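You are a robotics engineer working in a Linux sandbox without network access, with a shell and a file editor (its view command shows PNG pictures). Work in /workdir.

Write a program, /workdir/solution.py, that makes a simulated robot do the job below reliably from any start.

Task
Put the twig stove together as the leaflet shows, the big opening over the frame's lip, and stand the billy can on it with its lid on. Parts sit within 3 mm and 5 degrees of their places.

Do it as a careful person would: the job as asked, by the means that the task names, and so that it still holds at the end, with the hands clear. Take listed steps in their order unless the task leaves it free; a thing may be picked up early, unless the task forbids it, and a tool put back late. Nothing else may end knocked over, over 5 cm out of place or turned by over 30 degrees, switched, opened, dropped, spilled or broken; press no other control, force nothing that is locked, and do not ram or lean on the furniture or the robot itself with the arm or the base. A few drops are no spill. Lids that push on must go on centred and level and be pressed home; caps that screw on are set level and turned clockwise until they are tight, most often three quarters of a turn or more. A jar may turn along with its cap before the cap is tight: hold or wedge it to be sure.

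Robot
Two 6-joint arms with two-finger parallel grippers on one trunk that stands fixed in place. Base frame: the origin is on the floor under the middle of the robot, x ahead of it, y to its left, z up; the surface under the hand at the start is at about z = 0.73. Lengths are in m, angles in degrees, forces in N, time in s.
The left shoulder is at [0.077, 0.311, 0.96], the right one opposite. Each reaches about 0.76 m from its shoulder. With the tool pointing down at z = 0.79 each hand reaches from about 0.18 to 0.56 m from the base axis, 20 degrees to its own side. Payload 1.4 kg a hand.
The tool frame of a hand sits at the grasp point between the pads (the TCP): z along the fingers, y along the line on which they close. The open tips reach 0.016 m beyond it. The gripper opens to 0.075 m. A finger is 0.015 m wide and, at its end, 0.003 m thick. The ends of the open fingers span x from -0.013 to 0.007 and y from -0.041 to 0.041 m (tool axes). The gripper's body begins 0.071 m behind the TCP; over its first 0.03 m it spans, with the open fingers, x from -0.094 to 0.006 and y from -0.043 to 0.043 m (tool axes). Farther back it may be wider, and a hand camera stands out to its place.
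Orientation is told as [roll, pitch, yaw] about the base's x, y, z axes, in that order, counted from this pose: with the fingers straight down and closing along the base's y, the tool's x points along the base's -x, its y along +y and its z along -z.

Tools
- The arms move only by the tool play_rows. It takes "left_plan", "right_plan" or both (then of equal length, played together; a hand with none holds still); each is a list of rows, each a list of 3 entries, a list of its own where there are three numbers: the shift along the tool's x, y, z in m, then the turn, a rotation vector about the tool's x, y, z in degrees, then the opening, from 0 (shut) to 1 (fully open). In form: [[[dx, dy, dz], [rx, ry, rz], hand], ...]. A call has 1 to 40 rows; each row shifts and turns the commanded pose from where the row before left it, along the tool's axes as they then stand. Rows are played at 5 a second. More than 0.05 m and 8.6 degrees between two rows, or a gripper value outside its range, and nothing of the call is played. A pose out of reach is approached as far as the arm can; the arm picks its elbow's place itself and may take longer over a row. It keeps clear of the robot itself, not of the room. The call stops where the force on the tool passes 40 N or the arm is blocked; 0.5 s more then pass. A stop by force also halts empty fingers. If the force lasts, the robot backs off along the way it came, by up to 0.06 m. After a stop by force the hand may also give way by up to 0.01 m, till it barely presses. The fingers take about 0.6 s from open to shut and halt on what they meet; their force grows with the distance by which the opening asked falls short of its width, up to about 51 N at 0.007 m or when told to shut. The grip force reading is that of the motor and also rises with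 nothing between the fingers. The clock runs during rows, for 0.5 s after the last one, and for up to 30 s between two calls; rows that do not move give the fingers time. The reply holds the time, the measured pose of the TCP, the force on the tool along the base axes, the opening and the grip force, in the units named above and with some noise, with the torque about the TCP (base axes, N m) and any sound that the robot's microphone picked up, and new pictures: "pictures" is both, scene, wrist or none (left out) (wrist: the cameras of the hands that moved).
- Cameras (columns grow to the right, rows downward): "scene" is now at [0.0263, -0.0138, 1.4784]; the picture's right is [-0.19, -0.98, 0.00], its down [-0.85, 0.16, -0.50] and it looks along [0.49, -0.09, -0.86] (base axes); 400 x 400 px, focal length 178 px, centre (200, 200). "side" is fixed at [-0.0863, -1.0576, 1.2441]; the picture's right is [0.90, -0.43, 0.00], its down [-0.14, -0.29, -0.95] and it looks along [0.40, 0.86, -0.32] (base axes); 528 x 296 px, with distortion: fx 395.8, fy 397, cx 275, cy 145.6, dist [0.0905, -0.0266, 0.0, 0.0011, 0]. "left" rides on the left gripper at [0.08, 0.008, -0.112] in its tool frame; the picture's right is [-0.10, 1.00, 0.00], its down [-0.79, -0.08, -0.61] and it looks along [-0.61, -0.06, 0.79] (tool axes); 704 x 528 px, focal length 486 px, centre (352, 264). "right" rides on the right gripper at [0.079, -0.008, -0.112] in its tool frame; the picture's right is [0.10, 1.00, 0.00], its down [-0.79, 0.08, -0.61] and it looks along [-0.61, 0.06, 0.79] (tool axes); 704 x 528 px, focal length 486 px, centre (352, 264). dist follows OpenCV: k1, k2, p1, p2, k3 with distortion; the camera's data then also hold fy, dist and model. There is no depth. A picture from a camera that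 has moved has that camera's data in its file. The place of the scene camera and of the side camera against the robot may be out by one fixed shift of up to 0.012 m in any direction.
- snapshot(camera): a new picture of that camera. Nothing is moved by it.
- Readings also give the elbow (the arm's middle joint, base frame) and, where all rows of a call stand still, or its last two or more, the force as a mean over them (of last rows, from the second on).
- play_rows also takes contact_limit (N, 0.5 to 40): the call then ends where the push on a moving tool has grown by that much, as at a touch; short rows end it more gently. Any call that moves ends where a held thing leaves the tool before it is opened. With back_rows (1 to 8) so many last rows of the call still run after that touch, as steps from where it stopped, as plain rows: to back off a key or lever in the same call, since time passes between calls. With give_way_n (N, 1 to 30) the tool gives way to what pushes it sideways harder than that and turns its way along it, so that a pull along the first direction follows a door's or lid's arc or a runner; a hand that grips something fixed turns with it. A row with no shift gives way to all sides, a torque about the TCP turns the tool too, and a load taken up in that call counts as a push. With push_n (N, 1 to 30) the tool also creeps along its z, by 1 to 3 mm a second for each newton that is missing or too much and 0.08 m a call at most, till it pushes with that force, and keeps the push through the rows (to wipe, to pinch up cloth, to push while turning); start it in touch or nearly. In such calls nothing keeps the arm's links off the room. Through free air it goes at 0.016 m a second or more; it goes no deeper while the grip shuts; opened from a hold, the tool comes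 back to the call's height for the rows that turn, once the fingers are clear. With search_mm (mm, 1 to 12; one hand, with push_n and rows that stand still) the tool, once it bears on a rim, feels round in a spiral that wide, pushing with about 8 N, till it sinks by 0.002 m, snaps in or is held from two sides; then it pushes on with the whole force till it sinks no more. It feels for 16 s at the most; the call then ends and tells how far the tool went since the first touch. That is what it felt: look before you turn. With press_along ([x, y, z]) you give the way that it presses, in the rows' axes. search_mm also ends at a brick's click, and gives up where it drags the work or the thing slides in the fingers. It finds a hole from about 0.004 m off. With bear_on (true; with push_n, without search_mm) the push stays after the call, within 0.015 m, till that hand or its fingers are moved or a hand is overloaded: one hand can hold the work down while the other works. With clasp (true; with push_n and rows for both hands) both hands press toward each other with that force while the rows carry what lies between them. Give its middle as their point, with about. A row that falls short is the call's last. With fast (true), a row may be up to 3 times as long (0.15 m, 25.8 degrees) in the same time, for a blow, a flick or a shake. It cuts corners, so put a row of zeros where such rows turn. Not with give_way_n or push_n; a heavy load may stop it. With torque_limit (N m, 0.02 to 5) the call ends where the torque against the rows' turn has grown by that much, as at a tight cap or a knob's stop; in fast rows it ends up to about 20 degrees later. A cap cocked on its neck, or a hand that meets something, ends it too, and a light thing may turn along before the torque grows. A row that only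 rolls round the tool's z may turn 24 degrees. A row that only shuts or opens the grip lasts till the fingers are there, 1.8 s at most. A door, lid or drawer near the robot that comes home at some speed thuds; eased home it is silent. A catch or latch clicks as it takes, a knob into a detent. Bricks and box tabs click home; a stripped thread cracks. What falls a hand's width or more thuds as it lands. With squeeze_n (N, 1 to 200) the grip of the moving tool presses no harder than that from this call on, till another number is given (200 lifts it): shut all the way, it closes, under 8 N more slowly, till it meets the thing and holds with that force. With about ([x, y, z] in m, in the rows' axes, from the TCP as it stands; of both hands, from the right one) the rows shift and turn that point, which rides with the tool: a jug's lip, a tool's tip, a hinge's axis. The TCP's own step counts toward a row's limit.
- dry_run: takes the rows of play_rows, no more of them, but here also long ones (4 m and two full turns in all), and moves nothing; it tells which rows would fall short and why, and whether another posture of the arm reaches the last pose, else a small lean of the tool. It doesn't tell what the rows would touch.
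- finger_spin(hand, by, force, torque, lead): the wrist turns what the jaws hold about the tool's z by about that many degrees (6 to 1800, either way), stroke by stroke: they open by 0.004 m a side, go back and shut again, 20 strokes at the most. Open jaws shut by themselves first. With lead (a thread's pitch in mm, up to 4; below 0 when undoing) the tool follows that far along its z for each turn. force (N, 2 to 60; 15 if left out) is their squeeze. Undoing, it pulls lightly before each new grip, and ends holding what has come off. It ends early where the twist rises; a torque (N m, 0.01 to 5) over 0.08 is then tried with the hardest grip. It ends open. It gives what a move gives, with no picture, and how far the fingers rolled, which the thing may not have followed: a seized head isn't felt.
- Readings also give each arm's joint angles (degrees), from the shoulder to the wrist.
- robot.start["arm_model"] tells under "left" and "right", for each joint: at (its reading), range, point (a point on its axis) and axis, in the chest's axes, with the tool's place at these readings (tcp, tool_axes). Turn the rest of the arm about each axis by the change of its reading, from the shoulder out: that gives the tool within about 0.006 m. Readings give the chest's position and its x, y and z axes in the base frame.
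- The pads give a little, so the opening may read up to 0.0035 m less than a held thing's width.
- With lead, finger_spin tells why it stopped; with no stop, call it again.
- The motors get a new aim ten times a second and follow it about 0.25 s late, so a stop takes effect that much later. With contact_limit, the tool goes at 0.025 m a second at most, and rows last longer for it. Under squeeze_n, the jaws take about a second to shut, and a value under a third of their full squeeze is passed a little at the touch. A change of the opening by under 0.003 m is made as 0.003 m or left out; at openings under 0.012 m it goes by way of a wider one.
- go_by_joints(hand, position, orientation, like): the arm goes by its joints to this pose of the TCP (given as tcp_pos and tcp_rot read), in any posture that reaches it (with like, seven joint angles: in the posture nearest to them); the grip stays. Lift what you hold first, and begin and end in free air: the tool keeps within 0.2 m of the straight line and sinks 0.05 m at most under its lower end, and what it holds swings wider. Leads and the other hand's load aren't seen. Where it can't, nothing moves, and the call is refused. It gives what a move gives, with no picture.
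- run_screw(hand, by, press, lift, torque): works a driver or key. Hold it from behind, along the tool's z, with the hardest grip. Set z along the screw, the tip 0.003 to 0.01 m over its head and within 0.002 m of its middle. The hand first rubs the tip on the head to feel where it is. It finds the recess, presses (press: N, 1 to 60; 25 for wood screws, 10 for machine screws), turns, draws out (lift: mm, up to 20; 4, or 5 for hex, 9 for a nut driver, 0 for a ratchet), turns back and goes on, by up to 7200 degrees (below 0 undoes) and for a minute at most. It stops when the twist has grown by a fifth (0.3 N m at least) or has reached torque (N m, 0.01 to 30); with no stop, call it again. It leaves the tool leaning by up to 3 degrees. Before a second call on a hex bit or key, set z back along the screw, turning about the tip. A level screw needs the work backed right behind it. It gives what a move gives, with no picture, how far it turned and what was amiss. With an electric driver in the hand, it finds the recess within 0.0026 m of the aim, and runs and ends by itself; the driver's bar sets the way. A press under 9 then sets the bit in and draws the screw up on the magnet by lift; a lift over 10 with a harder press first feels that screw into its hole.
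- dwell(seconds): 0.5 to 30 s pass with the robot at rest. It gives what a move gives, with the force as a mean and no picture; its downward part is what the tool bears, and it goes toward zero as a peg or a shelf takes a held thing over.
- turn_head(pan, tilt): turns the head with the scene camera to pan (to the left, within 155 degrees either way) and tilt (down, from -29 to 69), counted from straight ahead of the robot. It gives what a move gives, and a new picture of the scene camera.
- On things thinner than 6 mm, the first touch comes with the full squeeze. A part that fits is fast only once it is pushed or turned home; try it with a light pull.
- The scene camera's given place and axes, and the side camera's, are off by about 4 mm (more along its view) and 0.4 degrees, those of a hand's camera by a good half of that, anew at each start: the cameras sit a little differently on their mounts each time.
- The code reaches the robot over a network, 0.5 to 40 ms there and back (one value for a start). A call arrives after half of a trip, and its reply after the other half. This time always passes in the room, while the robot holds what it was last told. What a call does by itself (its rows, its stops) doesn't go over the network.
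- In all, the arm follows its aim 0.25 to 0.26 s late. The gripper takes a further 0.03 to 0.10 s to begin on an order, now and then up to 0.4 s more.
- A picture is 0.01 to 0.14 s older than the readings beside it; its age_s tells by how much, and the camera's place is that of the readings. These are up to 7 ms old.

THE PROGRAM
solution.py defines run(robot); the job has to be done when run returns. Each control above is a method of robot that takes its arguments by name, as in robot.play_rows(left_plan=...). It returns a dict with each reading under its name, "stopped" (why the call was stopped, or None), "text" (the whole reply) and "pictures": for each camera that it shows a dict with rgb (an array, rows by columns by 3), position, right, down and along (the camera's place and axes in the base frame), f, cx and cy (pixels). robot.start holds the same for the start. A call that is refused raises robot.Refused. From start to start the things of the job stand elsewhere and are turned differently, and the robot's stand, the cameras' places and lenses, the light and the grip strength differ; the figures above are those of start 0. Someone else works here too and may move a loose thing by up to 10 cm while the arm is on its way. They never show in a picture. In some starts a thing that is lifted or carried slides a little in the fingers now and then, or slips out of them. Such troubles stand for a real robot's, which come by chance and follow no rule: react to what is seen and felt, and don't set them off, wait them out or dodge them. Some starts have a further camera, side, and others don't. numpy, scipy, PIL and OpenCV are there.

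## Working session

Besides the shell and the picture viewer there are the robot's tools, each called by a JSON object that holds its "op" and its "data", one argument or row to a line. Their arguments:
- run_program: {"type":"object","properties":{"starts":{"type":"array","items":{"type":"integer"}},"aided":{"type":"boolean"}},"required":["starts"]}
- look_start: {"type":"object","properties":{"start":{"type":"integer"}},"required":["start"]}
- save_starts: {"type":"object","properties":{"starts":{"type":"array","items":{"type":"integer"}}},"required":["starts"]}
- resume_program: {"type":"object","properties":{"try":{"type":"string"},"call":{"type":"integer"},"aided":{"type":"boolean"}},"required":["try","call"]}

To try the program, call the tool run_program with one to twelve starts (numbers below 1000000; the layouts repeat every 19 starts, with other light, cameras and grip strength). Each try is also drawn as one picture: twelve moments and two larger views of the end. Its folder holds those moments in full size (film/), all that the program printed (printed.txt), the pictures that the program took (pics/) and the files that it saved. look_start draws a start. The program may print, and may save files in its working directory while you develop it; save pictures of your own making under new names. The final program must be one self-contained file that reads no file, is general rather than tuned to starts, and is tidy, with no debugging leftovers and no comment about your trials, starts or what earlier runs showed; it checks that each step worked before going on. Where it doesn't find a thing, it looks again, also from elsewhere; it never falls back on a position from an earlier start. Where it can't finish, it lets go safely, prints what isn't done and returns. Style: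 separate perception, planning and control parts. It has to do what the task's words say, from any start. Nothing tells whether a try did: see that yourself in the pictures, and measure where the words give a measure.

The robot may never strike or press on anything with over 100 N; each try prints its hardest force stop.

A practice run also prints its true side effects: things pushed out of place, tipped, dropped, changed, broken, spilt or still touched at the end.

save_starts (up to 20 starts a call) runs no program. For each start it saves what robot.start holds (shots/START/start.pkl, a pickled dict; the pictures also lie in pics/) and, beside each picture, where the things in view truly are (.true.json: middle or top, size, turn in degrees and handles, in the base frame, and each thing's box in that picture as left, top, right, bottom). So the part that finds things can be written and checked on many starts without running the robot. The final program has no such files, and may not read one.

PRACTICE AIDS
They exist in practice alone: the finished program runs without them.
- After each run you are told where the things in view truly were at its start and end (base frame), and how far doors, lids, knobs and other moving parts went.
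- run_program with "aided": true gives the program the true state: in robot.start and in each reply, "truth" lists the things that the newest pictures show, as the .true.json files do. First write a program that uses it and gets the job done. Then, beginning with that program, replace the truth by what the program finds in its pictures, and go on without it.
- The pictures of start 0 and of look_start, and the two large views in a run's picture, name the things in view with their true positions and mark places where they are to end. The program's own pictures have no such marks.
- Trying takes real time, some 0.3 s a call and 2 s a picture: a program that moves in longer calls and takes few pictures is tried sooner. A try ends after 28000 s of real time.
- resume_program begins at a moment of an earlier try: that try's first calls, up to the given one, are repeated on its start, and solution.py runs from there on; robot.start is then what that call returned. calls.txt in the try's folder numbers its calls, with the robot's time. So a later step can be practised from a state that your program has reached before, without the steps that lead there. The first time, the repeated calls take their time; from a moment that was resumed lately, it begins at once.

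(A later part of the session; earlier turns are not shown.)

```bash
cd /workdir; cat src/06_* src/06x*
```

```text
# ======================================================================================================
# Perception: one Kalman filter over the places of the things and the errors of the arms
# ======================================================================================================

SEEN_PLAINLY, SEEN_WELL, SEEN = 0.75, 0.62, 0.48     # share of a model's edge points that meet an edge
FEWEST_POINTS = 35
SURPRISE = 22
FIT_FLOOR, GROUP_FLOOR = spread(0.15, 0.1), spread(1.0, 0.7)
RANGE_ERROR = 0.0025                                 # of a fit, along the line of sight
SEARCH_FLOOR, ANY_ROUND_TURN = spread(0.8, 0.6), spread(0, (0, 0, 3))
PINCHED_FLAT, PINCHED_ROUND = spread((1.5, 0.4, 1.5), (0.6, 1.5, 0.6)), spread((2.5, 1, 2.5), 3.5)
UNKNOWN_PLACE = spread((16, 16, 0.5), (0.15, 0.15, 8))


def on_bench_spread(millimetres, degrees):
    return spread((millimetres, millimetres, 0.01), (0.01, 0.01, degrees))


def nearest_turn(part, place):
    """Of the poses in which a part looks as it does at place, the nearest to its own."""
    period = 360 / part.shape.symmetry if part.shape.symmetry else 1e-6
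    return place @ turn('z', period * round(yaw_of(inverse(place) @ part.pose) / period))


def seat_error(part, base, seat):
    return motion_between(nearest_turn(part, base.pose @ seat), part.pose)


class Body:
    """Something rigid whose pose is estimated against its parent (None: the base frame)."""

    def __init__(self, parent, local, covariance):
        self.parent, self.local, self.prior = parent, local, covariance

    @property
    def pose(self):
        return self.local if self.parent is None else self.parent.pose @ self.local

    def slopes(self):
        return adjoint(self.pose)

    def correct(self, change):
        self.local = self.local @ twist(change)


class Thing(Body):
    """A part of the kit or a holder. It is lost until a hand camera has found it."""

    def __init__(self, name, shape, blob, holder=None, slot=None):
        super().__init__(holder, np.eye(4) if slot is None else slot, spread((1.5, 0.6, 0.5), (1.5, 0.4, 0.5)))
        self.name, self.shape, self.blob, self.lost = name, shape, blob, holder is None
        self.holder, self.home = holder, slot            # where it is kept: on a holder, or (None) on the bench

    @property
    def root(self):
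        return self.parent.root if isinstance(self.parent, Thing) else self

    @property
    def on_bench(self):
        return self.parent is None

    @property
    def in_hand(self):
        return not self.on_bench and self.root is self

    def about_pads(self, covariance):
        """A held thing's covariance from one that is given about the pads, in the tool's axes."""
        carry = adjoint(inverse(self.local) @ shift(z=PAD_MIDDLE))
        return carry @ covariance @ carry.T

    @property
    def slip(self):
        """How far the thing may have shifted when it is not where it is expected."""
        if self.in_hand:
            return self.about_pads(spread((5, 1, 5), (5, 8, 5) if self.shape.rounds else (2, 8, 2)))
        return on_bench_spread(7, 5) if self.on_bench else spread(2.5, 2.5)


class Arm:
    """An arm's readings and how they err: each joint has an offset, sags under weight and has play."""
    OFFSET, SAG, PLAY = slice(0, 6), slice(6, 12), slice(12, 18)
    PLAY_SPREAD = np.array([0.11, 0.14, 0.08, 0.15, 0.1, 0.06]) * DEG
    JOLT = np.diag(np.r_[np.zeros(12), 3 * PLAY_SPREAD] ** 2)
    parent = None

    def __init__(self, side, tool, picture):
        self.side, self.read, self.opening, self.lens = side, backward(side, tool)[0], 1.0, picture
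        self.errors = np.r_[np.zeros(6), np.array([0, 0.7, 1.5, 4.5, 4.5, 0]) * DEG, np.zeros(6)]
        self.prior = np.diag(np.r_[np.array([1, 1.3, 1.3, 2.2, 1.6, 2.2, 0, 0.7, 2, 1.5, 2, 0]) * DEG,
                                   self.PLAY_SPREAD] ** 2)
        self.mount = inverse(tool) @ camera_pose(picture)
        self.tool = Body(self, np.eye(4), spread(2, 0.05))
        self.camera = Body(self.tool, self.mount, spread((1.7, 1.7, 2.5), 0.2))
        self.correct(0)

    def error_at(self, joints):
        errors = self.errors
        return errors[self.OFFSET] + errors[self.SAG] * gravity_levers(self.side, joints) + errors[self.PLAY]

    def solve(self, tools):
        """True joint angles for true poses of the tool, and their slack."""
        return backward(self.side, tools @ inverse(self.tool.local), self.errors[self.OFFSET])

    def slopes(self):
        columns = jacobian(self.side, self.joints)
        return np.hstack([columns, columns * gravity_levers(self.side, self.joints), columns])

    def correct(self, change):
        self.errors = self.errors + change
        self.joints = self.read + self.error_at(self.read + self.errors[self.OFFSET])
        self.pose = forward(self.side, self.joints).tool


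class World:
    """The estimates of all bodies with their joint covariance."""

    def __init__(self, arms, things):
        self.arms, self.things = arms, things
        bodies = [body for arm in arms for body in (arm, arm.tool, arm.camera)] + things
        ends = np.cumsum([len(body.prior) for body in bodies])
        self.index = {body: slice(end - len(body.prior), end) for body, end in zip(bodies, ends)}
        self.covariance = np.zeros((ends[-1], ends[-1]))
        for body in bodies:
            self.loosen(body, body.prior)

    def other(self, arm):
        return self.arms[arm is self.arms[0]]

    def family(self, thing):
        """A thing and all that it carries."""
        return [thing] + [member for child in self.things if child.parent is thing for member in self.family(child)]

    def held(self, arm):
        return next((thing for thing in self.things if thing.parent is arm.tool), None)

    def members(self, things):
        return [(thing.shape, inverse(things[0].pose) @ thing.pose) for thing in things]

    def scene(self):
        """The poses of the things that are neither lost nor in a hand."""
        return {thing: thing.pose for thing in self.things if thing.root.on_bench and not thing.root.lost}

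    def load(self, arm):
        """Balls, in the tool's axes, that stand for what an arm holds."""
        held = self.held(arm)
        points = [apply(held.local @ at, shape.skeleton) for shape, at in self.members(self.family(held))] if held else []
        return np.pad(np.vstack(points + [np.zeros((0, 3))]), ((0, 0), (0, 1)), constant_values=2 * MM)

    def _slopes(self, body, against):
        """How a body's small motion against another, in its own axes, depends on the state."""
        result = np.zeros((6, len(self.covariance)))
        for link, sign in ((body, 1), (against, -1)):
            while link is not None:
                result[:, self.index[link]] += sign * link.slopes()
                link = link.parent
        return adjoint(inverse(body.pose)) @ result

    def doubt(self, body, against):
        slopes = self._slopes(body, against)
        return slopes @ self.covariance @ slopes.T

    def loosen(self, body, covariance):
        self.covariance[self.index[body], self.index[body]] += covariance

    def put(self, thing, parent, local, covariance):
        """Starts a thing's estimate afresh."""
        thing.parent, thing.local = parent, local
        self.covariance[self.index[thing]] = self.covariance[:, self.index[thing]] = 0
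        self.loosen(thing, covariance)

    def attach(self, thing, parent, covariance):
        """From now on a thing goes with this parent; covariance tells how far it may shift as that begins."""
        change = np.eye(len(self.covariance))
        change[self.index[thing]] = self._slopes(thing, parent)
        thing.local, thing.parent = thing.pose if parent is None else inverse(parent.pose) @ thing.pose, parent
        self.covariance = change @ self.covariance @ change.T
        self.loosen(thing, covariance)

    def take_reading(self, arm, tool):
        """Follows an arm to a new reading; the farther a joint has turned, the less is known of its play."""
        read = backward(arm.side, tool)[0]
        travel, arm.read = abs(read - arm.read), read
        kept = np.r_[np.ones(12), np.exp(-travel / (20 * DEG))]
        self.covariance[self.index[arm]] *= kept[:, None]
        self.covariance[:, self.index[arm]] *= kept
        self.loosen(arm, np.diag(np.r_[np.zeros(12), arm.PLAY_SPREAD ** 2 * (1 - np.exp(-travel / (2 * DEG)))]))
        arm.correct(arm.errors * (kept - 1))

    def pinch(self, arm, part, grip):
        """From now on a part goes with a hand, whose pads have centred it and turned it flat to them."""
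        in_plane = motion_between(grip, inverse(part.pose) @ arm.tool.pose) * (1, 0, 1, 0, 1, 0)
        part.parent, part.local = arm.tool, inverse(grip @ twist(in_plane))
        self.put(part, arm.tool, part.local, part.about_pads(PINCHED_ROUND if part.shape.rounds else PINCHED_FLAT))

    def _weighing(self, slopes, information, floor):
        return np.linalg.inv(np.eye(6) + information @ (slopes @ self.covariance @ slopes.T + floor))

    def _update(self, slopes, information, evidence, floor):
        gain = self.covariance @ slopes.T
        weighed = gain @ self._weighing(slopes, information, floor)
        self.covariance = self.covariance - weighed @ information @ gain.T
        self.covariance = (self.covariance + self.covariance.T) / 2
        for body, index in self.index.items():
            body.correct(weighed[index] @ evidence)

    def absorb(self, arm, thing, fit, floor):
        """Takes in a fit. If it is a surprise, the thing may have slipped or an arm's joints may have given."""
        evidence = fit.information @ motion_between(inverse(arm.camera.pose) @ thing.pose, fit.pose) + fit.pull
        off = np.linalg.solve(fit.information + np.linalg.inv(spread(30, 20)), evidence)
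        ray = RANGE_ERROR * np.r_[inverse(fit.pose)[:3, 3], 0, 0, 0]
        slopes, floor = self._slopes(thing, arm.camera), floor + np.outer(ray, ray)
        if off @ self._weighing(slopes, fit.information, floor) @ fit.information @ off > SURPRISE:
            self.loosen(thing, thing.slip)
            for suspect in self.arms:
                self.loosen(suspect, Arm.JOLT * (abs(slopes[:, self.index[suspect]]).max() > MM))
        self._update(slopes, fit.information, evidence, floor)

    def bed(self, part, base, seat, play):
        """Takes in that a part lies in its seat within play, if that agrees with what was seen; tells if so."""
        off = motion_between(part.pose, nearest_turn(part, base.pose @ seat))
        slopes, information = self._slopes(part, base), np.linalg.inv(play)
        agrees = off @ self._weighing(slopes, information, 0) @ information @ off < SURPRISE
        if agrees:
            self._update(slopes, information, information @ off, 0)
        return agrees

    def screen(self, arm, camera, apart):
        """A test of which points (axes of that camera pose) the other arm or things not in apart hide."""
        other = self.other(arm)
        centres, radii = arm_balls(other.side, other.joints, other.opening)
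        centres = apply(inverse(camera), centres)
        solids = [(thing.shape, inverse(thing.pose) @ camera) for thing in self.things
                  if thing not in apart and not thing.root.lost]

        def blocked(points):
            along = np.clip(points @ centres.T / (points ** 2).sum(1, keepdims=True), 0, 1)
            hidden = (np.linalg.norm(along[..., None] * points[:, None] - centres, axis=2) < radii + MM).any(1)
            for shape, place in solids:
                hidden |= shape.hides(place[:3, 3], apply(place, points))
            return hidden

        return blocked

    def shown(self, arm, camera, group, members=None):
        """The edges of a group, or of members in its stead, that a hand camera would see from a pose."""
        return visible_edges(arm.lens, free_view(arm.lens, arm.mount, arm.opening), inverse(camera) @ group[0].pose,
                             members or self.members(group), self.screen(arm, camera, group))


class Sighting:
    """One picture of a hand camera, compared with the world and taken into it."""

    def __init__(self, world, arm, picture):
        self.world, self.arm = world, arm
        world.take_reading(arm, camera_pose(picture) @ inverse(arm.mount))
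        self.photo = Photo(picture, free_view(picture, arm.mount, arm.opening))

    def _in_camera(self, thing):
        return inverse(self.arm.camera.pose) @ thing.pose

    def follow(self, group):
        """The evidence that a rigid group is near its expected place: above 0 for it, below 0 against it."""
        thing, world, photo = group[0], self.world, self.photo
        members, expected = world.members(group), self._in_camera(thing)
        count = len(world.shown(self.arm, self.arm.camera.pose, group).points)
        if count < FEWEST_POINTS:
            return 0.0
        blocked = world.screen(self.arm, self.arm.camera.pose, group)
        near = 3 * world.doubt(thing, self.arm.camera) + SEARCH_FLOOR + ANY_ROUND_TURN * bool(thing.shape.rounds)
        fit, edge_on = photo.match(members, [expected], near, blocked), thing.shape.edge_on(inverse(expected)[:3, 3])
        if fit.share < SEEN_WELL and not edge_on:
            wide = photo.match(members, [expected], near + thing.slip, blocked)
            if wide.share > SEEN_WELL and wide.count > 2 * FEWEST_POINTS and wide.merit > 1.3 * fit.merit + 5:
                fit = wide
        if fit.share < SEEN:
            return (fit.share - SEEN_WELL) * count * (count > 2 * FEWEST_POINTS and not (edge_on and thing.in_hand))
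        if not edge_on and fit.count >= FEWEST_POINTS:
            world.absorb(self.arm, thing, fit, FIT_FLOOR if len(group) == 1 else GROUP_FLOOR)
        return 1.0 if edge_on else (fit.share - CHANCE_HITS) * fit.count

    def check(self, focus):
        """Follows all groups in view, then the things in focus one by one. Tells the evidence for each."""
        evidence = {}
        for root in dict.fromkeys(thing.root for thing in focus + self.world.things if not thing.root.lost):
            group = self.world.family(root)
            evidence[root] = self.follow(group)
            if len(group) > 1 and evidence[root]:
                for thing in group:
                    if (thing in focus or evidence[root] < 0) and (thing is root or evidence[root] > 0):
                        evidence[thing] = max(self.follow([thing]), evidence.get(thing, -np.inf))
        return evidence

    def search(self, thing):
        """Looks for a lost thing on the bench near its guessed place, at any turn; tells how well it shows."""
        world, shape, group = self.world, thing.shape, self.world.family(thing)
        members, blocked = world.members(group), world.screen(self.arm, self.arm.camera.pose, group)
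        count = 24 // shape.symmetry if shape.symmetry else 1
        guesses = [self._in_camera(thing) @ turn('z', 15 * k) for k in range(count)]
        fit = self.photo.match(members, guesses, world.doubt(thing, self.arm.camera) + SEARCH_FLOOR, blocked)
        for _ in range(2 * bool(fit.count and shape.look_alikes)):
            others = [self.photo.match(members, [fit.pose @ other], spread((5, 5, 2), (1.5, 1.5, 3)), blocked)
                      for other in shape.look_alikes]
            best = max([fit] + others, key=lambda fit: fit.merit)
            if best is fit:
                break
            fit = best
        if fit.share < (SEEN + SEEN_WELL) / 2 or fit.count < 2 * FEWEST_POINTS:
            return 0.0
        world.put(thing, None, upright(self.arm.camera.pose @ fit.pose), UNKNOWN_PLACE)
        world.absorb(self.arm, thing, fit, GROUP_FLOOR)
        return fit.share

    def mark_turn(self, thing):
        """By how many degrees a thing's lip or handle shows turned from where it is expected, or None."""
        mark, place = thing.shape.mark, self._in_camera(thing)
        blocked = self.world.screen(self.arm, self.arm.camera.pose, self.world.family(thing))

        def hidden(points):
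            return blocked(points) | mark.rest.hides(inverse(place)[:3, 3], apply(inverse(place), points))

        guesses = [place @ turn('z', 360 * k / mark.turns) for k in range(mark.turns)]
        play = spread(0.8, (0.4, 0.4, 0.3 * mark.turns))
        fit = self.photo.match([(mark.shape, np.eye(4))], guesses, play, hidden)
        return yaw_of(inverse(place) @ fit.pose) if fit.share > SEEN and fit.merit > 6 else None


# ======================================================================================================
# Perception: a plate or a bar that has fallen, and may lie or lean in any way
# ======================================================================================================

FALL_RADIUS = 0.15
LOW_THING = 35 * MM                                  # a sheet lies on lower things and leans against higher ones


def support_heights(solids, points):
    """The height of the bench, or of the low solids on it, under each of these points."""
    low, size = points.reshape(-1, 3).min(0)[:2], 2 * MM
    cells = ((points[..., :2] - low) / size).astype(int)
    heights = np.full(cells.reshape(-1, 2).max(0) + 1, BENCH_Z, np.float32)
    for shape, place in solids:
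        for box in shape.boxes:
            corners = apply(place, np.array(list(itertools.product(*box))))
            if corners[:, 2].max() < BENCH_Z + LOW_THING:
                outline, mask = ((corners[:, :2] - low) / size).astype(np.int32), np.zeros(heights.shape, np.uint8)
                cv2.fillConvexPoly(mask, cv2.convexHull(outline[:, ::-1].copy()), 1)
                heights = np.maximum(heights, mask * corners[:, 2].max())
    return heights[cells[..., 0], cells[..., 1]]


def face_points(shape, across, up):
    """Points on a sheet's middle plane, from its middle, at these shares of its half width and half height."""
    half = np.diff(shape.boxes[0]).ravel() / 2
    return np.column_stack([across, np.zeros(len(across)), up]) * half


def lying_poses(shape, solids, spot, count, random):
    """Random poses of a sheet's middle around a spot: flat, aslant or on edge, and let down till they touch."""
    kind = random.random(count)
    steep = kind > 0.7
    tilt = np.where(steep, random.uniform(25, 90, count), random.uniform(0, 25, count) * (kind > 0.15))
    spin = np.where(steep, 90 * random.integers(0, 2, count), random.uniform(0, 180, count))
    heading, bearing = random.uniform(0, 360, (2, count))
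    places = np.tile(np.eye(4), (count, 1, 1))
    places[:, :3, :3] = Rotation.from_euler('ZXY', np.column_stack([heading, 90 - tilt, spin]), degrees=True).as_matrix()
    places[:, :2, 3] = spot + np.column_stack(_turned(FALL_RADIUS * random.random(count) ** 0.6, 0, bearing * DEG))
    points = apply(places, face_points(shape, *np.mgrid[-1:1:5j, -1:1:5j].reshape(2, -1)))
    places[:, 2, 3] = (support_heights(solids, points) - points[..., 2]).max(1) + MM
    return places


class FallenSheet:
    """Finds a sheet in several pictures at once, by the edges that the known things do not account for."""

    def __init__(self, world, part, random):
        self.world, self.part, self.random, self.views = world, part, random, []
        self.middle = shift(*part.shape.boxes[0].mean(1))

    def add(self, sighting):
        world, arm, photo = self.world, sighting.arm, sighting.photo
        known = np.zeros(photo.free.shape, np.uint8)
        for thing in world.scene():
            edges = world.shown(arm, arm.camera.pose, [thing])
            for pixel, along in zip(edges.pixels, 3 * edges.normals[:, ::-1] * (-1, 1)):
                cv2.line(known, *(tuple(np.round(pixel + way).astype(int)) for way in (along, -along)), 1, 5)
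        self.views.append((photo, Photo(photo.picture, photo.free & (known == 0)), arm.camera.pose,
                           world.screen(arm, arm.camera.pose, [self.part])))

    def _scores(self, places, level):
        corners = apply(places, face_points(self.part.shape, (-1, 1, 1, -1), (-1, -1, 1, 1)))
        return sum(unknown.outline_scores(apply(inverse(camera), corners), level) for _, unknown, camera, _ in self.views)

    def _climb(self, place):
        best = place[None]
        for level, size in ((3, 6), (2, 4), (2, 3), (1, 2), (1, 1.2), (0, 0.8), (0, 0.5)):
            steps = twist(self.random.normal(size=(400, 6)) * size * np.repeat([MM, 1.2 * DEG], 3))
            trials = np.vstack([best, best[np.arange(400) % len(best)] @ steps])
            scores = self._scores(trials, level)
            best = trials[np.argsort(-scores)[:8]]
        return scores.max(), best[0]

    def _outlines(self, spot):
        """The poses, best first, at which the sheet's outline meets most edges."""
        solids, kept = solids_of(self.world.scene()), []
        for _ in range(12):
            places = lying_poses(self.part.shape, solids, spot, 40000, self.random)
            kept.append(places[np.argsort(-self._scores(places, 2))[:50]])
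        places, climbed = np.vstack(kept), []
        places = places[np.argsort(-self._scores(places, 2))]
        while len(places) and len(climbed) < 40:
            climbed.append(self._climb(places[0]))
            places = places[1:][np.linalg.norm(places[1:, :3, 3] - places[0, :3, 3], axis=1) > 6 * MM]
        return [place for _, place in sorted(climbed, key=lambda pair: -pair[0])]

    def _merit(self, place, play):
        members = [(self.part.shape, np.eye(4))]
        fits = [photo.match(members, [inverse(camera) @ place], play, blocked) for photo, _, camera, blocked in self.views]
        return sum(fit.count * (fit.share - SEEN) for fit in fits)

    def likeliest(self, spot, slots):
        """The parent and pose that suit the pictures best: one of slots, or lying around a spot. Or None."""
        outlines = []
        for place in self._outlines(spot):
            if len(outlines) < 3 and all(np.linalg.norm((place - other)[:3, 3]) > 6 * MM for other in outlines):
                outlines.append(place)
        turns = (0, 180) if self.part.shape is BAR else (0, 90, 180, 270)
        options = [(None, place @ turn('y', angle) @ inverse(self.middle)) for place in outlines for angle in turns]
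        rated = [(self._merit(local, spread(1, 1)), None, local) for _, local in options]
        rated += [(1.1 * self._merit(parent.pose @ local, spread(1.5, (4, 1, 1))), parent, local) for parent, local in slots]
        self.rated = rated
        merit, parent, local = max(rated, key=lambda option: option[0])
        return (parent, local) if merit > 20 else None
```

```bash
cd /workdir; cat src/07*
```

```text
# ======================================================================================================
# Planning: clearance and routes
# ======================================================================================================

ROUTE_MARGIN = 22 * MM
FAR_ENOUGH = 50 * MM
KIT_HEIGHT = 0.11
NEIGHBOUR_GAP = 0.165
MAP_CELL, MAP_CORNER, MAP_SIZE = 2 * MM, np.array([0.1, -0.6]), np.array([400, 600])
PARKED = {side: backward(side, shift(0.27, y, 1.0) @ TOOL_DOWN)[0] for side, y in ((LEFT, 0.42), (RIGHT, -0.42))}


class Patch:
    """The kit's own part of the bench. Beside and behind it stand other people's things and the leaflet."""

    def __init__(self, footprints, bare_to=0.0):
        points, middles = np.vstack(footprints), [(f[:, 1].min() + f[:, 1].max()) / 2 for f in footprints]
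        sides, cells = ConvexHull(points).equations, MAP_CORNER + MAP_CELL * np.indices(MAP_SIZE).transpose(1, 2, 0)
        self.rim = 22 * MM - (cells @ sides[:, :2].T + sides[:, 2]).max(-1)
        left, right = max(max(middles) + NEIGHBOUR_GAP, bare_to) / MM, (min(middles) - NEIGHBOUR_GAP) / MM
        bench, back, wide = BENCH_Z / MM, points[:, 0].max() / MM + 15, (-2000, 2000)
        self.surroundings = room = Shape()
        room.bulk(wide, wide, (0, bench))
        room.bulk((200, 2000), (left, 2000), (0, bench + 30))
        room.bulk((470, 2000), (left, 2000), (0, bench + 195))
        room.bulk((200, 2000), (right, -2000), (0, bench + 195))
        for height in range(0, 400, 50):
            room.bulk((back + 0.35 * height, 2000), wide, (0, bench + height + 50))
        room.bulk((-2000, 140), wide, (0, 900))                                        # the robot's stand
        room.bulk((-2000, 70), (-90, 90), (0, 2000))                                   # and its neck

    def room(self, solids, points):
        """How far points are, seen from above, from solids and from the patch's rim; below 0 beyond them."""
        def cells(places):
            return np.clip((places[..., :2] - MAP_CORNER) / MAP_CELL + 0.5, 0, MAP_SIZE - 1).astype(np.int32)

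        free = np.ones(MAP_SIZE, np.uint8)
        for shape, place in solids:
            cv2.fillConvexPoly(free, cv2.convexHull(cells(apply(place, shape.points))[:, ::-1].copy()), 0)
        outside, inside = (cv2.distanceTransform(part, cv2.DIST_L2, 5) for part in (free, 1 - free))
        return np.minimum((outside - inside) * MAP_CELL, self.rim)[tuple(np.moveaxis(cells(points), -1, 0))]


def distance_to(solids, points):
    """Distance of points from solids, which are (shape, pose), as far as it matters."""
    result = np.full(points.shape[:-1], 2.2 * FAR_ENOUGH)
    for shape, place in solids:
        local = apply(inverse(place), points.reshape(-1, 3)).reshape(points.shape)
        near = np.maximum(shape.points.min(0) - local, local - shape.points.max(0)).max(-1) < result
        result[near] = np.minimum(result[near], shape.distance(local[near]))
    return result


def solids_of(scene, but=()):
    return [(thing.shape, place) for thing, place in scene.items() if thing not in but]


class Space:
    """The room that one arm has among solids, at one opening of its fingers and with one load.

    The hand is meant to work near the close solids, so its distance from those counts fourfold.
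    """

    def __init__(self, patch, arm, solids, opening, close=(), load=(), other_arm=None, floor=BENCH_Z):
        self.patch, self.arm, self.solids, self.opening = patch, arm, solids, opening
        self.close, self.load, self.other_arm, self.floor = close, load, other_arm, floor

    def clearance(self, joints):
        centres, radii = arm_balls(self.arm.side, joints, self.opening, self.load)
        distance = np.minimum(distance_to(self.solids, centres), self.patch.surroundings.distance(centres))
        distance = np.minimum(distance, centres[..., 2] - self.floor)
        if self.other_arm:
            between = cdist(centres.reshape(-1, 3), self.other_arm[0]) - self.other_arm[1] - 15 * MM
            distance = np.minimum(distance, between.min(1).reshape(distance.shape))
        distance = np.minimum(distance - radii, 4 * (distance_to(self.close, centres) - radii))
        return np.minimum(distance.min(-1), FAR_ENOUGH)


def joint_line(side, a, b, step):
    """Postures from a (left out) to b, the hand moving by about step between them."""
    ends = forward(side, np.array([a, b])).tool[:, :3, 3]
    count = int(np.ceil((np.linalg.norm(ends[1] - ends[0]) + 0.2 * abs(b - a).max()) / step))
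    return np.linspace(a, b, max(count, 1) + 1)[1:]


def plan_route(space, goal, random):
    """Corner postures of a short clear way to goal, or None: a lazily checked random roadmap."""
    arm, ends = space.arm, np.array([space.arm.joints, goal])
    tools, end_clearance = forward(arm.side, ends).tool, space.clearance(ends)

    def clear(joints):
        away = cdist(forward(arm.side, joints).tool[:, :3, 3], tools[:, :3, 3])
        return space.clearance(joints) > np.minimum((end_clearance - 2 * MM + 0.15 * away).min(1), ROUTE_MARGIN)

    if clear(joint_line(arm.side, *ends, 8 * MM)).all():
        return [goal]
    rises = [raised(tool, height) for tool in tools for height in (0.02, 0.05, 0.09, 0.13, 0.18)]
    scattered = tools[np.arange(200) % 2] @ twist(random.normal(size=(200, 6)) * np.repeat([0, 10 * DEG], 3))
    scattered[:, :3, 3] += random.normal(size=(200, 3)) * (0.05, 0.07, 0.05) + (-0.03, 0, 0.07)
    joints, slack = arm.solve(np.vstack([rises, scattered]))
    nodes = np.vstack([joints[slack > 2], PARKED[arm.side]])
    nodes = np.vstack([ends, nodes[clear(nodes)]])
    tips = forward(arm.side, nodes).tool[:, :3, 3]
    cost, checked = cdist(tips, tips) + 0.15 * cdist(nodes, nodes) + 0.02, set()
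    for _ in range(1000):
        towards_goal, way = dijkstra(cost, indices=1, return_predecessors=True)[1], [0]
        if towards_goal[0] < 0:
            break
        while way[-1] != 1:
            way.append(towards_goal[way[-1]])
        for a, b in zip(way, way[1:]):
            if (a, b) not in checked and not clear(joint_line(arm.side, nodes[a], nodes[b], 8 * MM)).all():
                cost[a, b] = cost[b, a] = 0
                break
            checked.add((a, b))
        else:
            return nodes[way[1:]]
    return None


# ======================================================================================================
# Planning: grips, and which arm takes which part to which seat
# ======================================================================================================

Grips = namedtuple('Grips', 'tools tilts width opening rise')
Step = namedtuple('Step', 'parts base seats fitting')
Fitting = namedtuple('Fitting', 'depth push leeway play')
Move = namedtuple('Move', 'merit arm part grip seat')

HOVER = 12 * MM
AMPLE, PLENTY, GOOD, USABLE = 16, 12, 7, 1.5         # merits: a move's least slack, or clearance in mm


def grips(anchors, width, opening, rise, tilts=(-8, 0, 10, 20, 28, 36, 43, 50, 56)):
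    """Tool poses in a thing's axes that pinch it across y at each anchor, from either end, at each tilt."""
    cases = list(itertools.product(anchors, (0, 180), tilts))
    tools = [anchor @ turn('z', flip) @ turn('y', -tilt) @ TOOL_DOWN @ shift(z=-PAD_MIDDLE)
             for anchor, flip, tilt in cases]
    return Grips(np.array(tools), np.array([abs(tilt) for *_, tilt in cases]),
                 width * MM, opening * MM / FULL_OPENING, rise * MM)


PLATE_GRIPS = grips([shift(x * MM, 0, 87 * MM) for x in (-20, 0, 20)], width=2, opening=24, rise=34)
GRIPS = {
    FEED_PLATE: PLATE_GRIPS,
    VENT_PLATE: PLATE_GRIPS,
    GRATE: grips([shift(z=32 * MM) @ turn('z', 90)], width=6, opening=28, rise=30),
    BAR: grips([shift(z=22 * MM)], width=2, opening=22, rise=26),
    CAN: grips([turn('z', a) @ shift(0, 42.5 * MM, 57 * MM) for a in range(0, 360, 20)], width=5, opening=28, rise=34),
    LID: grips([shift(z=24 * MM) @ turn('z', a) for a in range(0, 180, 20)], width=19, opening=44, rise=30),
    FRAME: grips([turn('z', a) @ shift(52 * MM, 52 * MM, 58 * MM) @ turn('z', b)
                  for a in range(0, 360, 90) for b in (0, 90)], width=13, opening=40, rise=66),
}


def equal_turns(shape, any_turn=False):
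    """The turns about its own axis in which a part may take its seat."""
    every = 20 if any_turn or not shape.symmetry else 360 // shape.symmetry
    return np.array([turn('z', angle) for angle in range(0, 360, every)])


def lift_out(part, scene):
    """How far a part has to rise to be clear of what it stands in or on."""
    heights = np.arange(26, 130, 4) * MM
    points = apply(scene[part], part.shape.skeleton) + heights[:, None, None] * (0, 0, 1)
    below = [(part.parent.shape, scene[part.parent])] if part.parent in scene else []
    return heights[np.argmax(distance_to(below, points).min(1) > HOVER)]


def merits(arm, tools, heights, space=None):
    """The merit of each tool pose with the vertical way over it: reach, and clearance if a space is given."""
    joints, slack = arm.solve(tools[..., None, :, :] + [shift(z=height) - np.eye(4) for height in heights])
    merit = np.minimum(slack.min(-1), AMPLE)
    within = merit > 0
    if space and within.any():
        merit[within] = np.minimum(merit[within], space.clearance(joints[within]).min(-1) / MM)
    return merit


class MovePlanner:
    """Rates the ways in which the arms can take parts to their seats in a scene, real or imagined."""

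    def __init__(self, world, patch):
        self.world, self.patch = world, patch

    def workspace(self, arm, part, solids, place):
        """The room for a hand that handles a part, close to the solids that stand at a place."""
        close, others = [], []
        for shape, at in solids:
            (close if np.linalg.norm((at - place)[:2, 3]) < 80 * MM else others).append((shape, at))
        return Space(self.patch, arm, others, GRIPS[part.shape].opening, close)

    def picks(self, arm, part, scene):
        """The grips in which an arm can take up a part, or the one in which it holds it, and their merits."""
        if part.parent is arm.tool:
            return inverse(part.local)[None], np.array([AMPLE])
        if part not in scene:
            return np.zeros((0, 4, 4)), np.zeros(0)
        options = GRIPS[part.shape]
        heights = np.linspace(0, max(options.rise, lift_out(part, scene)), 3)
        space = self.workspace(arm, part, solids_of(scene), scene[part.root])
        merit = merits(arm, scene[part] @ options.tools, heights, space)
        merit = np.minimum(merit, AMPLE - 0.002 * options.tilts ** 2)
        return options.tools[merit > 0], merit[merit > 0]

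    def ease(self, part, scene):
        """The mean merit of the nine best grips on a part, since a seat may suit only some of them."""
        return np.sort(np.concatenate([self.picks(arm, part, scene)[1] for arm in self.world.arms]))[-9:].sum() / 9

    def moves(self, step, scene, any_turn=False):
        """The best way to share out a step's parts among its seats, as a list of moves."""
        table = {}
        for part in step.parts:
            picks = {arm: self.picks(arm, part, scene) for arm in self.world.arms}
            for k in range(len(step.seats)):
                table[part, k] = max((self._move(arm, part, picks[arm], step, k, scene, any_turn) for arm in picks),
                                     key=lambda move: move.merit)
        choices = [[table[pair] for pair in zip(step.parts, order)]
                   for order in itertools.permutations(range(len(step.seats)))]
        return max(choices, key=lambda moves: min(m.merit for m in moves) + 0.1 * sum(m.merit for m in moves))

    def _move(self, arm, part, picks, step, k, scene, any_turn):
        (tools, picking), base = picks, scene[step.base]
        if not len(tools):
            return Move(-100, arm, part, None, step.seats[k])
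        seats = step.seats[k] @ equal_turns(part.shape, any_turn and part.shape is CAN)
        placing = (base @ seats[:, None] @ tools).reshape(-1, 4, 4)
        heights = np.linspace(0, max(step.fitting.depth + HOVER, GRIPS[part.shape].rise), 4)
        reach = np.minimum(merits(arm, placing, heights), np.tile(picking, len(seats)))
        best = np.argsort(-reach)[:40]
        beside = [(part.shape, base @ seat) for seat in step.seats[:k] + step.seats[k + 1:]]
        space = self.workspace(arm, part, solids_of(scene, [part]) + beside, base)
        merit = np.minimum(reach[best], merits(arm, placing[best], heights, space))
        turned, grip = divmod(best[merit.argmax()], len(tools))
        return Move(merit.max(), arm, part, tools[grip], seats[turned])

    def rehearse(self, steps, scene, enough=0.0):
        """The least merit of all moves of these steps; the count ends once it is under enough."""
        scene, least = dict(scene), AMPLE
        for step in steps:
            for move in self.moves(step, scene, any_turn=True):
                scene[move.part], least = scene[step.base] @ move.seat, min(least, move.merit)
            if least < enough:
                break
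        return least

    def reach(self, step, scene, bases):
        """By reach alone, a step's merit for each of many places of its base."""
        table = np.full((len(step.parts), len(step.seats), len(bases)), -1.0)
        scene = {thing: scene[thing] for thing in scene if thing.root in [part.root for part in step.parts]}
        for arm in self.world.arms:
            picks = [self.picks(arm, part, scene) for part in step.parts]
            tools = np.vstack([tools for tools, _ in picks])
            if not len(tools):
                continue
            tools, index = np.unique(tools, axis=0, return_inverse=True)
            shares = np.split(index.ravel(), np.cumsum([len(picking) for _, picking in picks]))
            for (k, seat), turned in itertools.product(enumerate(step.seats), equal_turns(step.parts[0].shape)):
                near = np.linalg.norm((bases @ seat)[:, :2, 3] - SHOULDER[arm.side][:2], axis=1) < 0.68
                placing = merits(arm, bases[near, None] @ (seat @ turned @ tools), [step.fitting.depth + HOVER])
                for row, share, (_, picking) in zip(table[:, k], shares, picks):
                    row[near] = np.maximum(row[near], np.minimum(placing[:, share], picking).max(1, initial=-1))
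        return np.max([table[range(len(order)), order].min(0)
                       for order in itertools.permutations(range(len(step.seats)))], 0)


# ======================================================================================================
# Planning: shifting things on the bench, so that the arms reach them
# ======================================================================================================

Stroke = namedtuple('Stroke', 'merit arm thing handle grip goal')

BENCH_MARGIN = 7 * MM
HOLDER_LEEWAY, HOLDER_TURN = 36 * MM, 18
WAY_COST, STROKE_COST = 20, 1.5                      # in merit: of each metre of sliding, and of each stroke


def spots(places):
    """Coordinates of places on the bench in which distances tell how far a thing's rim has to slide."""
    return np.concatenate([places[..., :2, 3], 0.07 * places[..., :2, 0]], -1)


def keeps_clear(room, way):
    """Whether there is room enough after so long a way; near its start (the first) it may be as tight as there."""
    return room > np.minimum(BENCH_MARGIN, room[0] - 3 * MM + 0.3 * way)


class BenchPlanner(MovePlanner):
    """Finds better places for things on the bench, and the strokes that take them there."""

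    def imagined(self, thing, place, scene):
        """The scene with a thing, and all that it carries, at another place."""
        change = place @ inverse(scene[thing])
        return {**scene, **{member: change @ scene[member] for member in self.world.family(thing)}}

    def room_for(self, thing, places, scene):
        """Clearance of a thing at these places from the other things and from the patch's rim."""
        group = self.world.family(thing)
        points = np.vstack([apply(at, shape.skeleton) for shape, at in self.world.members(group)] + [np.zeros(3)])
        points = points[np.unique(np.round(points[:, :2] / (5 * MM)), axis=0, return_index=True)[1]]
        return self.patch.room(solids_of(scene, group), apply(places, points)).min(-1)

    def places_around(self, thing, centre, reach, spacing, turns, scene):
        """Free places for a thing on a grid around centre."""
        offsets = np.arange(-(reach // spacing), reach // spacing + 1) * spacing
        x, y, yaw = (axis.ravel() for axis in np.meshgrid(offsets, offsets, turns))
        x, y, yaw = np.array([x + centre[0, 3], y + centre[1, 3], yaw + yaw_of(centre)])[:, np.hypot(x, y) <= reach]
        places = twist(np.column_stack([x, y, 0 * x + BENCH_Z, 0 * x, 0 * x, yaw * DEG]))
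        return places[self.room_for(thing, places, scene) > BENCH_MARGIN]

    def stroke(self, thing, goal, scene):
        """The best way for a free hand to slide a thing straight to goal, or None."""
        group = self.world.family(thing)
        path = np.vstack([[scene[thing]], line(scene[thing], goal, 10)])
        way = np.linalg.norm(spots(path) - spots(path[0]), axis=1)
        if not keeps_clear(self.room_for(thing, path, scene) + 2 * MM, way).all():
            return None
        handles = [member for member in group if member.shape in GRIPS
                   and (member is thing or thing.shape is REST or member.shape in (FEED_PLATE, VENT_PLATE))]
        found = []
        for arm, handle in itertools.product(self.world.arms, handles):
            tools, merit = self.picks(arm, handle, scene)
            if self.world.held(arm) or not len(tools):
                continue
            options, grip = GRIPS[handle.shape], inverse(scene[thing]) @ scene[handle] @ tools
            on_the_way = Space(self.patch, arm, solids_of(scene, group), options.opening)
            merit = np.minimum(merit, merits(arm, path[:, None] @ grip, [0], on_the_way).min(0))
            merit = np.minimum(merit, merits(arm, goal @ grip, [0, options.rise / 2, options.rise], on_the_way))
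            found.append(Stroke(merit.max() - 3 * (handle is not thing), arm, thing, handle, tools[merit.argmax()], goal))
        return max((stroke for stroke in found if stroke.merit > USABLE), key=lambda s: s.merit, default=None)

    def better_place(self, thing, worth, scene, turns=(0,)):
        """The stroke that does most for the worth of a scene by shifting a thing, or None. Holders stay near home."""
        if thing.shape in GRIPS:
            price, places = WAY_COST, self.places_around(thing, scene[thing], 0.2, 40 * MM, turns, scene)
        else:
            price, places = 3 * WAY_COST, self.places_around(thing, thing.home, HOLDER_LEEWAY, HOLDER_LEEWAY / 3.01,
                                                             np.linspace(-HOLDER_TURN, HOLDER_TURN, 5), scene)
        costs = STROKE_COST + price * np.linalg.norm(spots(places) - spots(scene[thing]), axis=1)
        now = worth(scene)
        best, chosen = now if now > USABLE else -np.inf, None
        for k in np.argsort(costs)[:300]:
            if PLENTY - costs[k] <= best:
                break
            value = min(worth(self.imagined(thing, places[k], scene)), PLENTY)
            stroke = self.stroke(thing, places[k], scene) if value > max(best + costs[k], USABLE) else None
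            if stroke:
                best, chosen = value - costs[k], stroke
        return chosen

    def free_place(self, arm, part, grip, scene):
        """The merit of putting a part down in this grip, and the free place on the bench for it, near its home."""
        places = self.places_around(part, part.home, 0.5, 20 * MM, np.arange(-180, 180, 30), scene)
        options = GRIPS[part.shape]
        space = Space(self.patch, arm, solids_of(scene, [part]), options.opening)
        merit = merits(arm, places @ grip, [0, options.rise], space)
        if not (merit > 0).any():
            return -1, None
        costs = 2 * WAY_COST * np.linalg.norm(spots(places) - spots(part.home), axis=1)
        best = np.argmax(np.where(merit > 0, merit - costs, -np.inf))
        return merit[best], places[best]


class SitePlanner:
    """Finds the frame a site at which the arms reach the seats of some steps, and a way to slide it there."""

    def __init__(self, planner, frame, steps, scene):
        self.planner, self.frame, self.steps = planner, frame, steps
        sites = planner.places_around(frame, scene[frame], 0.3, 14 * MM, np.arange(-180, 180, 12), {})
        self.places = np.vstack([[scene[frame]], sites])
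        tree = KDTree(spots(self.places))
        self.links = tree.sparse_distance_matrix(tree, 21 * MM, output_type='coo_matrix').tocsr()
        self.apart = np.linalg.norm(tree.data - tree.data[0], axis=1)
        self.reach = np.full(len(self.places), float(AMPLE))
        for step in steps:
            if step.base is frame and step.parts[0].shape is not CAN:
                usable = self.reach > USABLE
                self.reach[usable] = np.minimum(self.reach[usable], planner.reach(step, scene, self.places[usable]))

    def _ways(self, scene):
        """For each site the cost of the way there, and the site before it on that way."""
        free = keeps_clear(self.planner.room_for(self.frame, self.places, scene), self.apart)
        lengths, before = dijkstra(self.links.multiply(np.where(free, 1, 1000)), indices=0, limit=1,
                                   return_predecessors=True)
        return np.where(self.reach > USABLE, WAY_COST * lengths, np.inf), before

    def _strokes(self, site, before, scene):
        """The strokes, three at most, that take the frame along the way to a site; none if there are no such."""
        way, strokes = [], []
        while site > 0:
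            way, site = way + [site], before[site]
        while way and len(strokes) < 3:
            tries = ((k, self.planner.stroke(self.frame, self.places[way[k]], scene)) for k in range(0, len(way), 2))
            left, stroke = next((pair for pair in tries if pair[1]), (0, None))
            if not stroke:
                return []
            way, strokes = way[:left], strokes + [stroke]
            scene = self.planner.imagined(self.frame, stroke.goal, scene)
        return [] if way else strokes

    def promise(self, scene):
        """By reach alone, the merit of the best site that the things of a scene leave open, less part of its cost."""
        return (self.reach - self._ways(scene)[0] / 3).max()

    def best(self, scene):
        """The merit of the best site in a scene, and the first stroke towards it."""
        costs, before = self._ways(scene)
        score, merit, first = -100, -100, None
        for k in np.argsort(costs - self.reach)[:80]:
            if self.reach[k] - costs[k] < score + 0.5:
                break
            needed = max(USABLE, score + costs[k])
            exact = self.planner.rehearse(self.steps, self.planner.imagined(self.frame, self.places[k], scene), needed)
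            strokes = self._strokes(k, before, scene) if exact > needed else []
            if strokes and exact - STROKE_COST * (len(strokes) - 1) > needed:
                score, merit, first = exact - costs[k] - STROKE_COST * (len(strokes) - 1), exact, strokes[0]
        return merit, first

    def plan(self, scene, movable):
        """The same, but if no good site is open, the first stroke may take another thing out of the way."""
        merit, first = self.best(scene)
        for thing in movable:
            stroke = self.planner.better_place(thing, self.promise, scene) if merit < GOOD else None
            if stroke:
                cleared = self.best(self.planner.imagined(thing, stroke.goal, scene))[0]
                if cleared > max(merit + STROKE_COST, USABLE):
                    merit, first = cleared, stroke
        return merit, first


# ======================================================================================================
# Planning: where a hand camera should look from
# ======================================================================================================

View = namedtuple('View', 'worth arm joints')


def live_space(world, patch, arm, opening=None, other_postures=()):
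    """The room that an arm has now. While a thing is lost, that is only what lies above the kit."""
    other = world.other(arm)
    floor = BENCH_Z + KIT_HEIGHT * any(thing.lost for thing in world.things)
    centres, radii = arm_balls(other.side, np.array([other.joints, *other_postures]), other.opening, world.load(other))
    return Space(patch, arm, solids_of(world.scene()), arm.opening if opening is None else opening, load=world.load(arm),
                 other_arm=(centres.reshape(-1, 3), np.tile(radii, len(centres))), floor=floor)


class ViewPlanner:
    """Draws camera poses that an arm can take around a point, and rates what they would show."""

    def __init__(self, world, space, random):
        self.world, self.space, self.arm, self.random = world, space, space.arm, random

    def _poses(self, middle, distances, elevations, avoid):
        count = 5000
        azimuth, roll = self.random.uniform(-np.pi, np.pi, (2, count))
        angles = np.column_stack([azimuth, np.pi / 2 + self.random.uniform(*elevations, count) * DEG, roll])
        cameras = np.tile(np.eye(4), (count, 1, 1))
        cameras[:, :3, :3] = Rotation.from_euler('ZYZ', angles).as_matrix()
        cameras[:, :3, 3] = middle - cameras[:, :3, 2] * self.random.uniform(*distances, (count, 1))
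        cameras = cameras @ turn('x', -9)
        joints, slack = self.arm.solve(cameras @ inverse(self.arm.camera.local))
        keep = slack > 8
        for place in avoid:
            keep &= np.linalg.norm(cameras[:, :3, 3] - place, axis=1) > 0.08
        cameras, joints = cameras[keep][:400], joints[keep][:400]
        keep = self.space.clearance(joints) > 30 * MM if len(joints) else []
        return list(zip(cameras[keep], joints[keep]))[:50]

    def _ranked(self, poses, worth):
        views = [View(worth(camera) - 0.02 * abs(joints - self.arm.joints).max(), self.arm, joints)
                 for camera, joints in poses]
        return sorted(views, key=lambda view: -view.worth)

    def whole(self, thing, avoid):
        """Views, best first, that show all of a thing; on the bench, however it is turned."""
        group, halo = self.world.family(thing), Shape()
        points = np.vstack([apply(at, shape.skeleton) for shape, at in self.world.members(group)])
        radius, height = np.hypot(*points[:, :2].T).max(), points[:, 2].max()
        halo.circle((0, 0, 0), radius / MM)
        halo.circle((0, 0, height / MM), 0.7 * radius / MM)
        middle = apply(thing.pose, np.array([0, 0, height / 3]))

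        def worth(camera):
            if thing.on_bench:
                share = len(self.world.shown(self.arm, camera, group, [(halo, np.eye(4))]).points) / len(halo.points)
            else:
                share = 3 * len(self.world.shown(self.arm, camera, group).points) / len(thing.shape.points)
            edge_on = thing.shape.edge_on((inverse(thing.pose) @ camera)[:3, 3])
            return share - edge_on - np.linalg.norm(camera[:3, 3] - middle)

        near = self._poses(middle, (0.17 + radius, 0.27 + radius), (32, 75), avoid)
        return self._ranked(near or self._poses(middle, (0.2 + radius, 0.42 + radius), (15, 75), avoid), worth)

    def fitting(self, part, base):
        """Views, best first, that tell where a part is against its base."""
        lever = np.diag([1, 1, 0.3, 0.05 ** 2, 0.05 ** 2, 0.05 ** 2 * bool(part.shape.symmetry)])

        def doubt(camera, thing):
            slopes = self.world.shown(self.arm, camera, [thing]).slopes
            usable = len(slopes) > 2 * FEWEST_POINTS and not thing.shape.edge_on((inverse(thing.pose) @ camera)[:3, 3])
            information = edge_information(slopes, np.full(len(slopes), 0.15 * usable))[0]
            return np.linalg.inv(information + np.linalg.inv(spread(4, 4)))

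        def worth(camera):
            return -np.sqrt(np.trace((doubt(camera, part) + doubt(camera, base)) @ lever)) / MM

        middle = part.pose[:3, 3] * (1, 1, 0) + (0, 0, (3 * part.pose[2, 3] + base.pose[2, 3]) / 4)
        return self._ranked(self._poses(middle, (0.22, 0.36), (15, 60), ()), worth)
```

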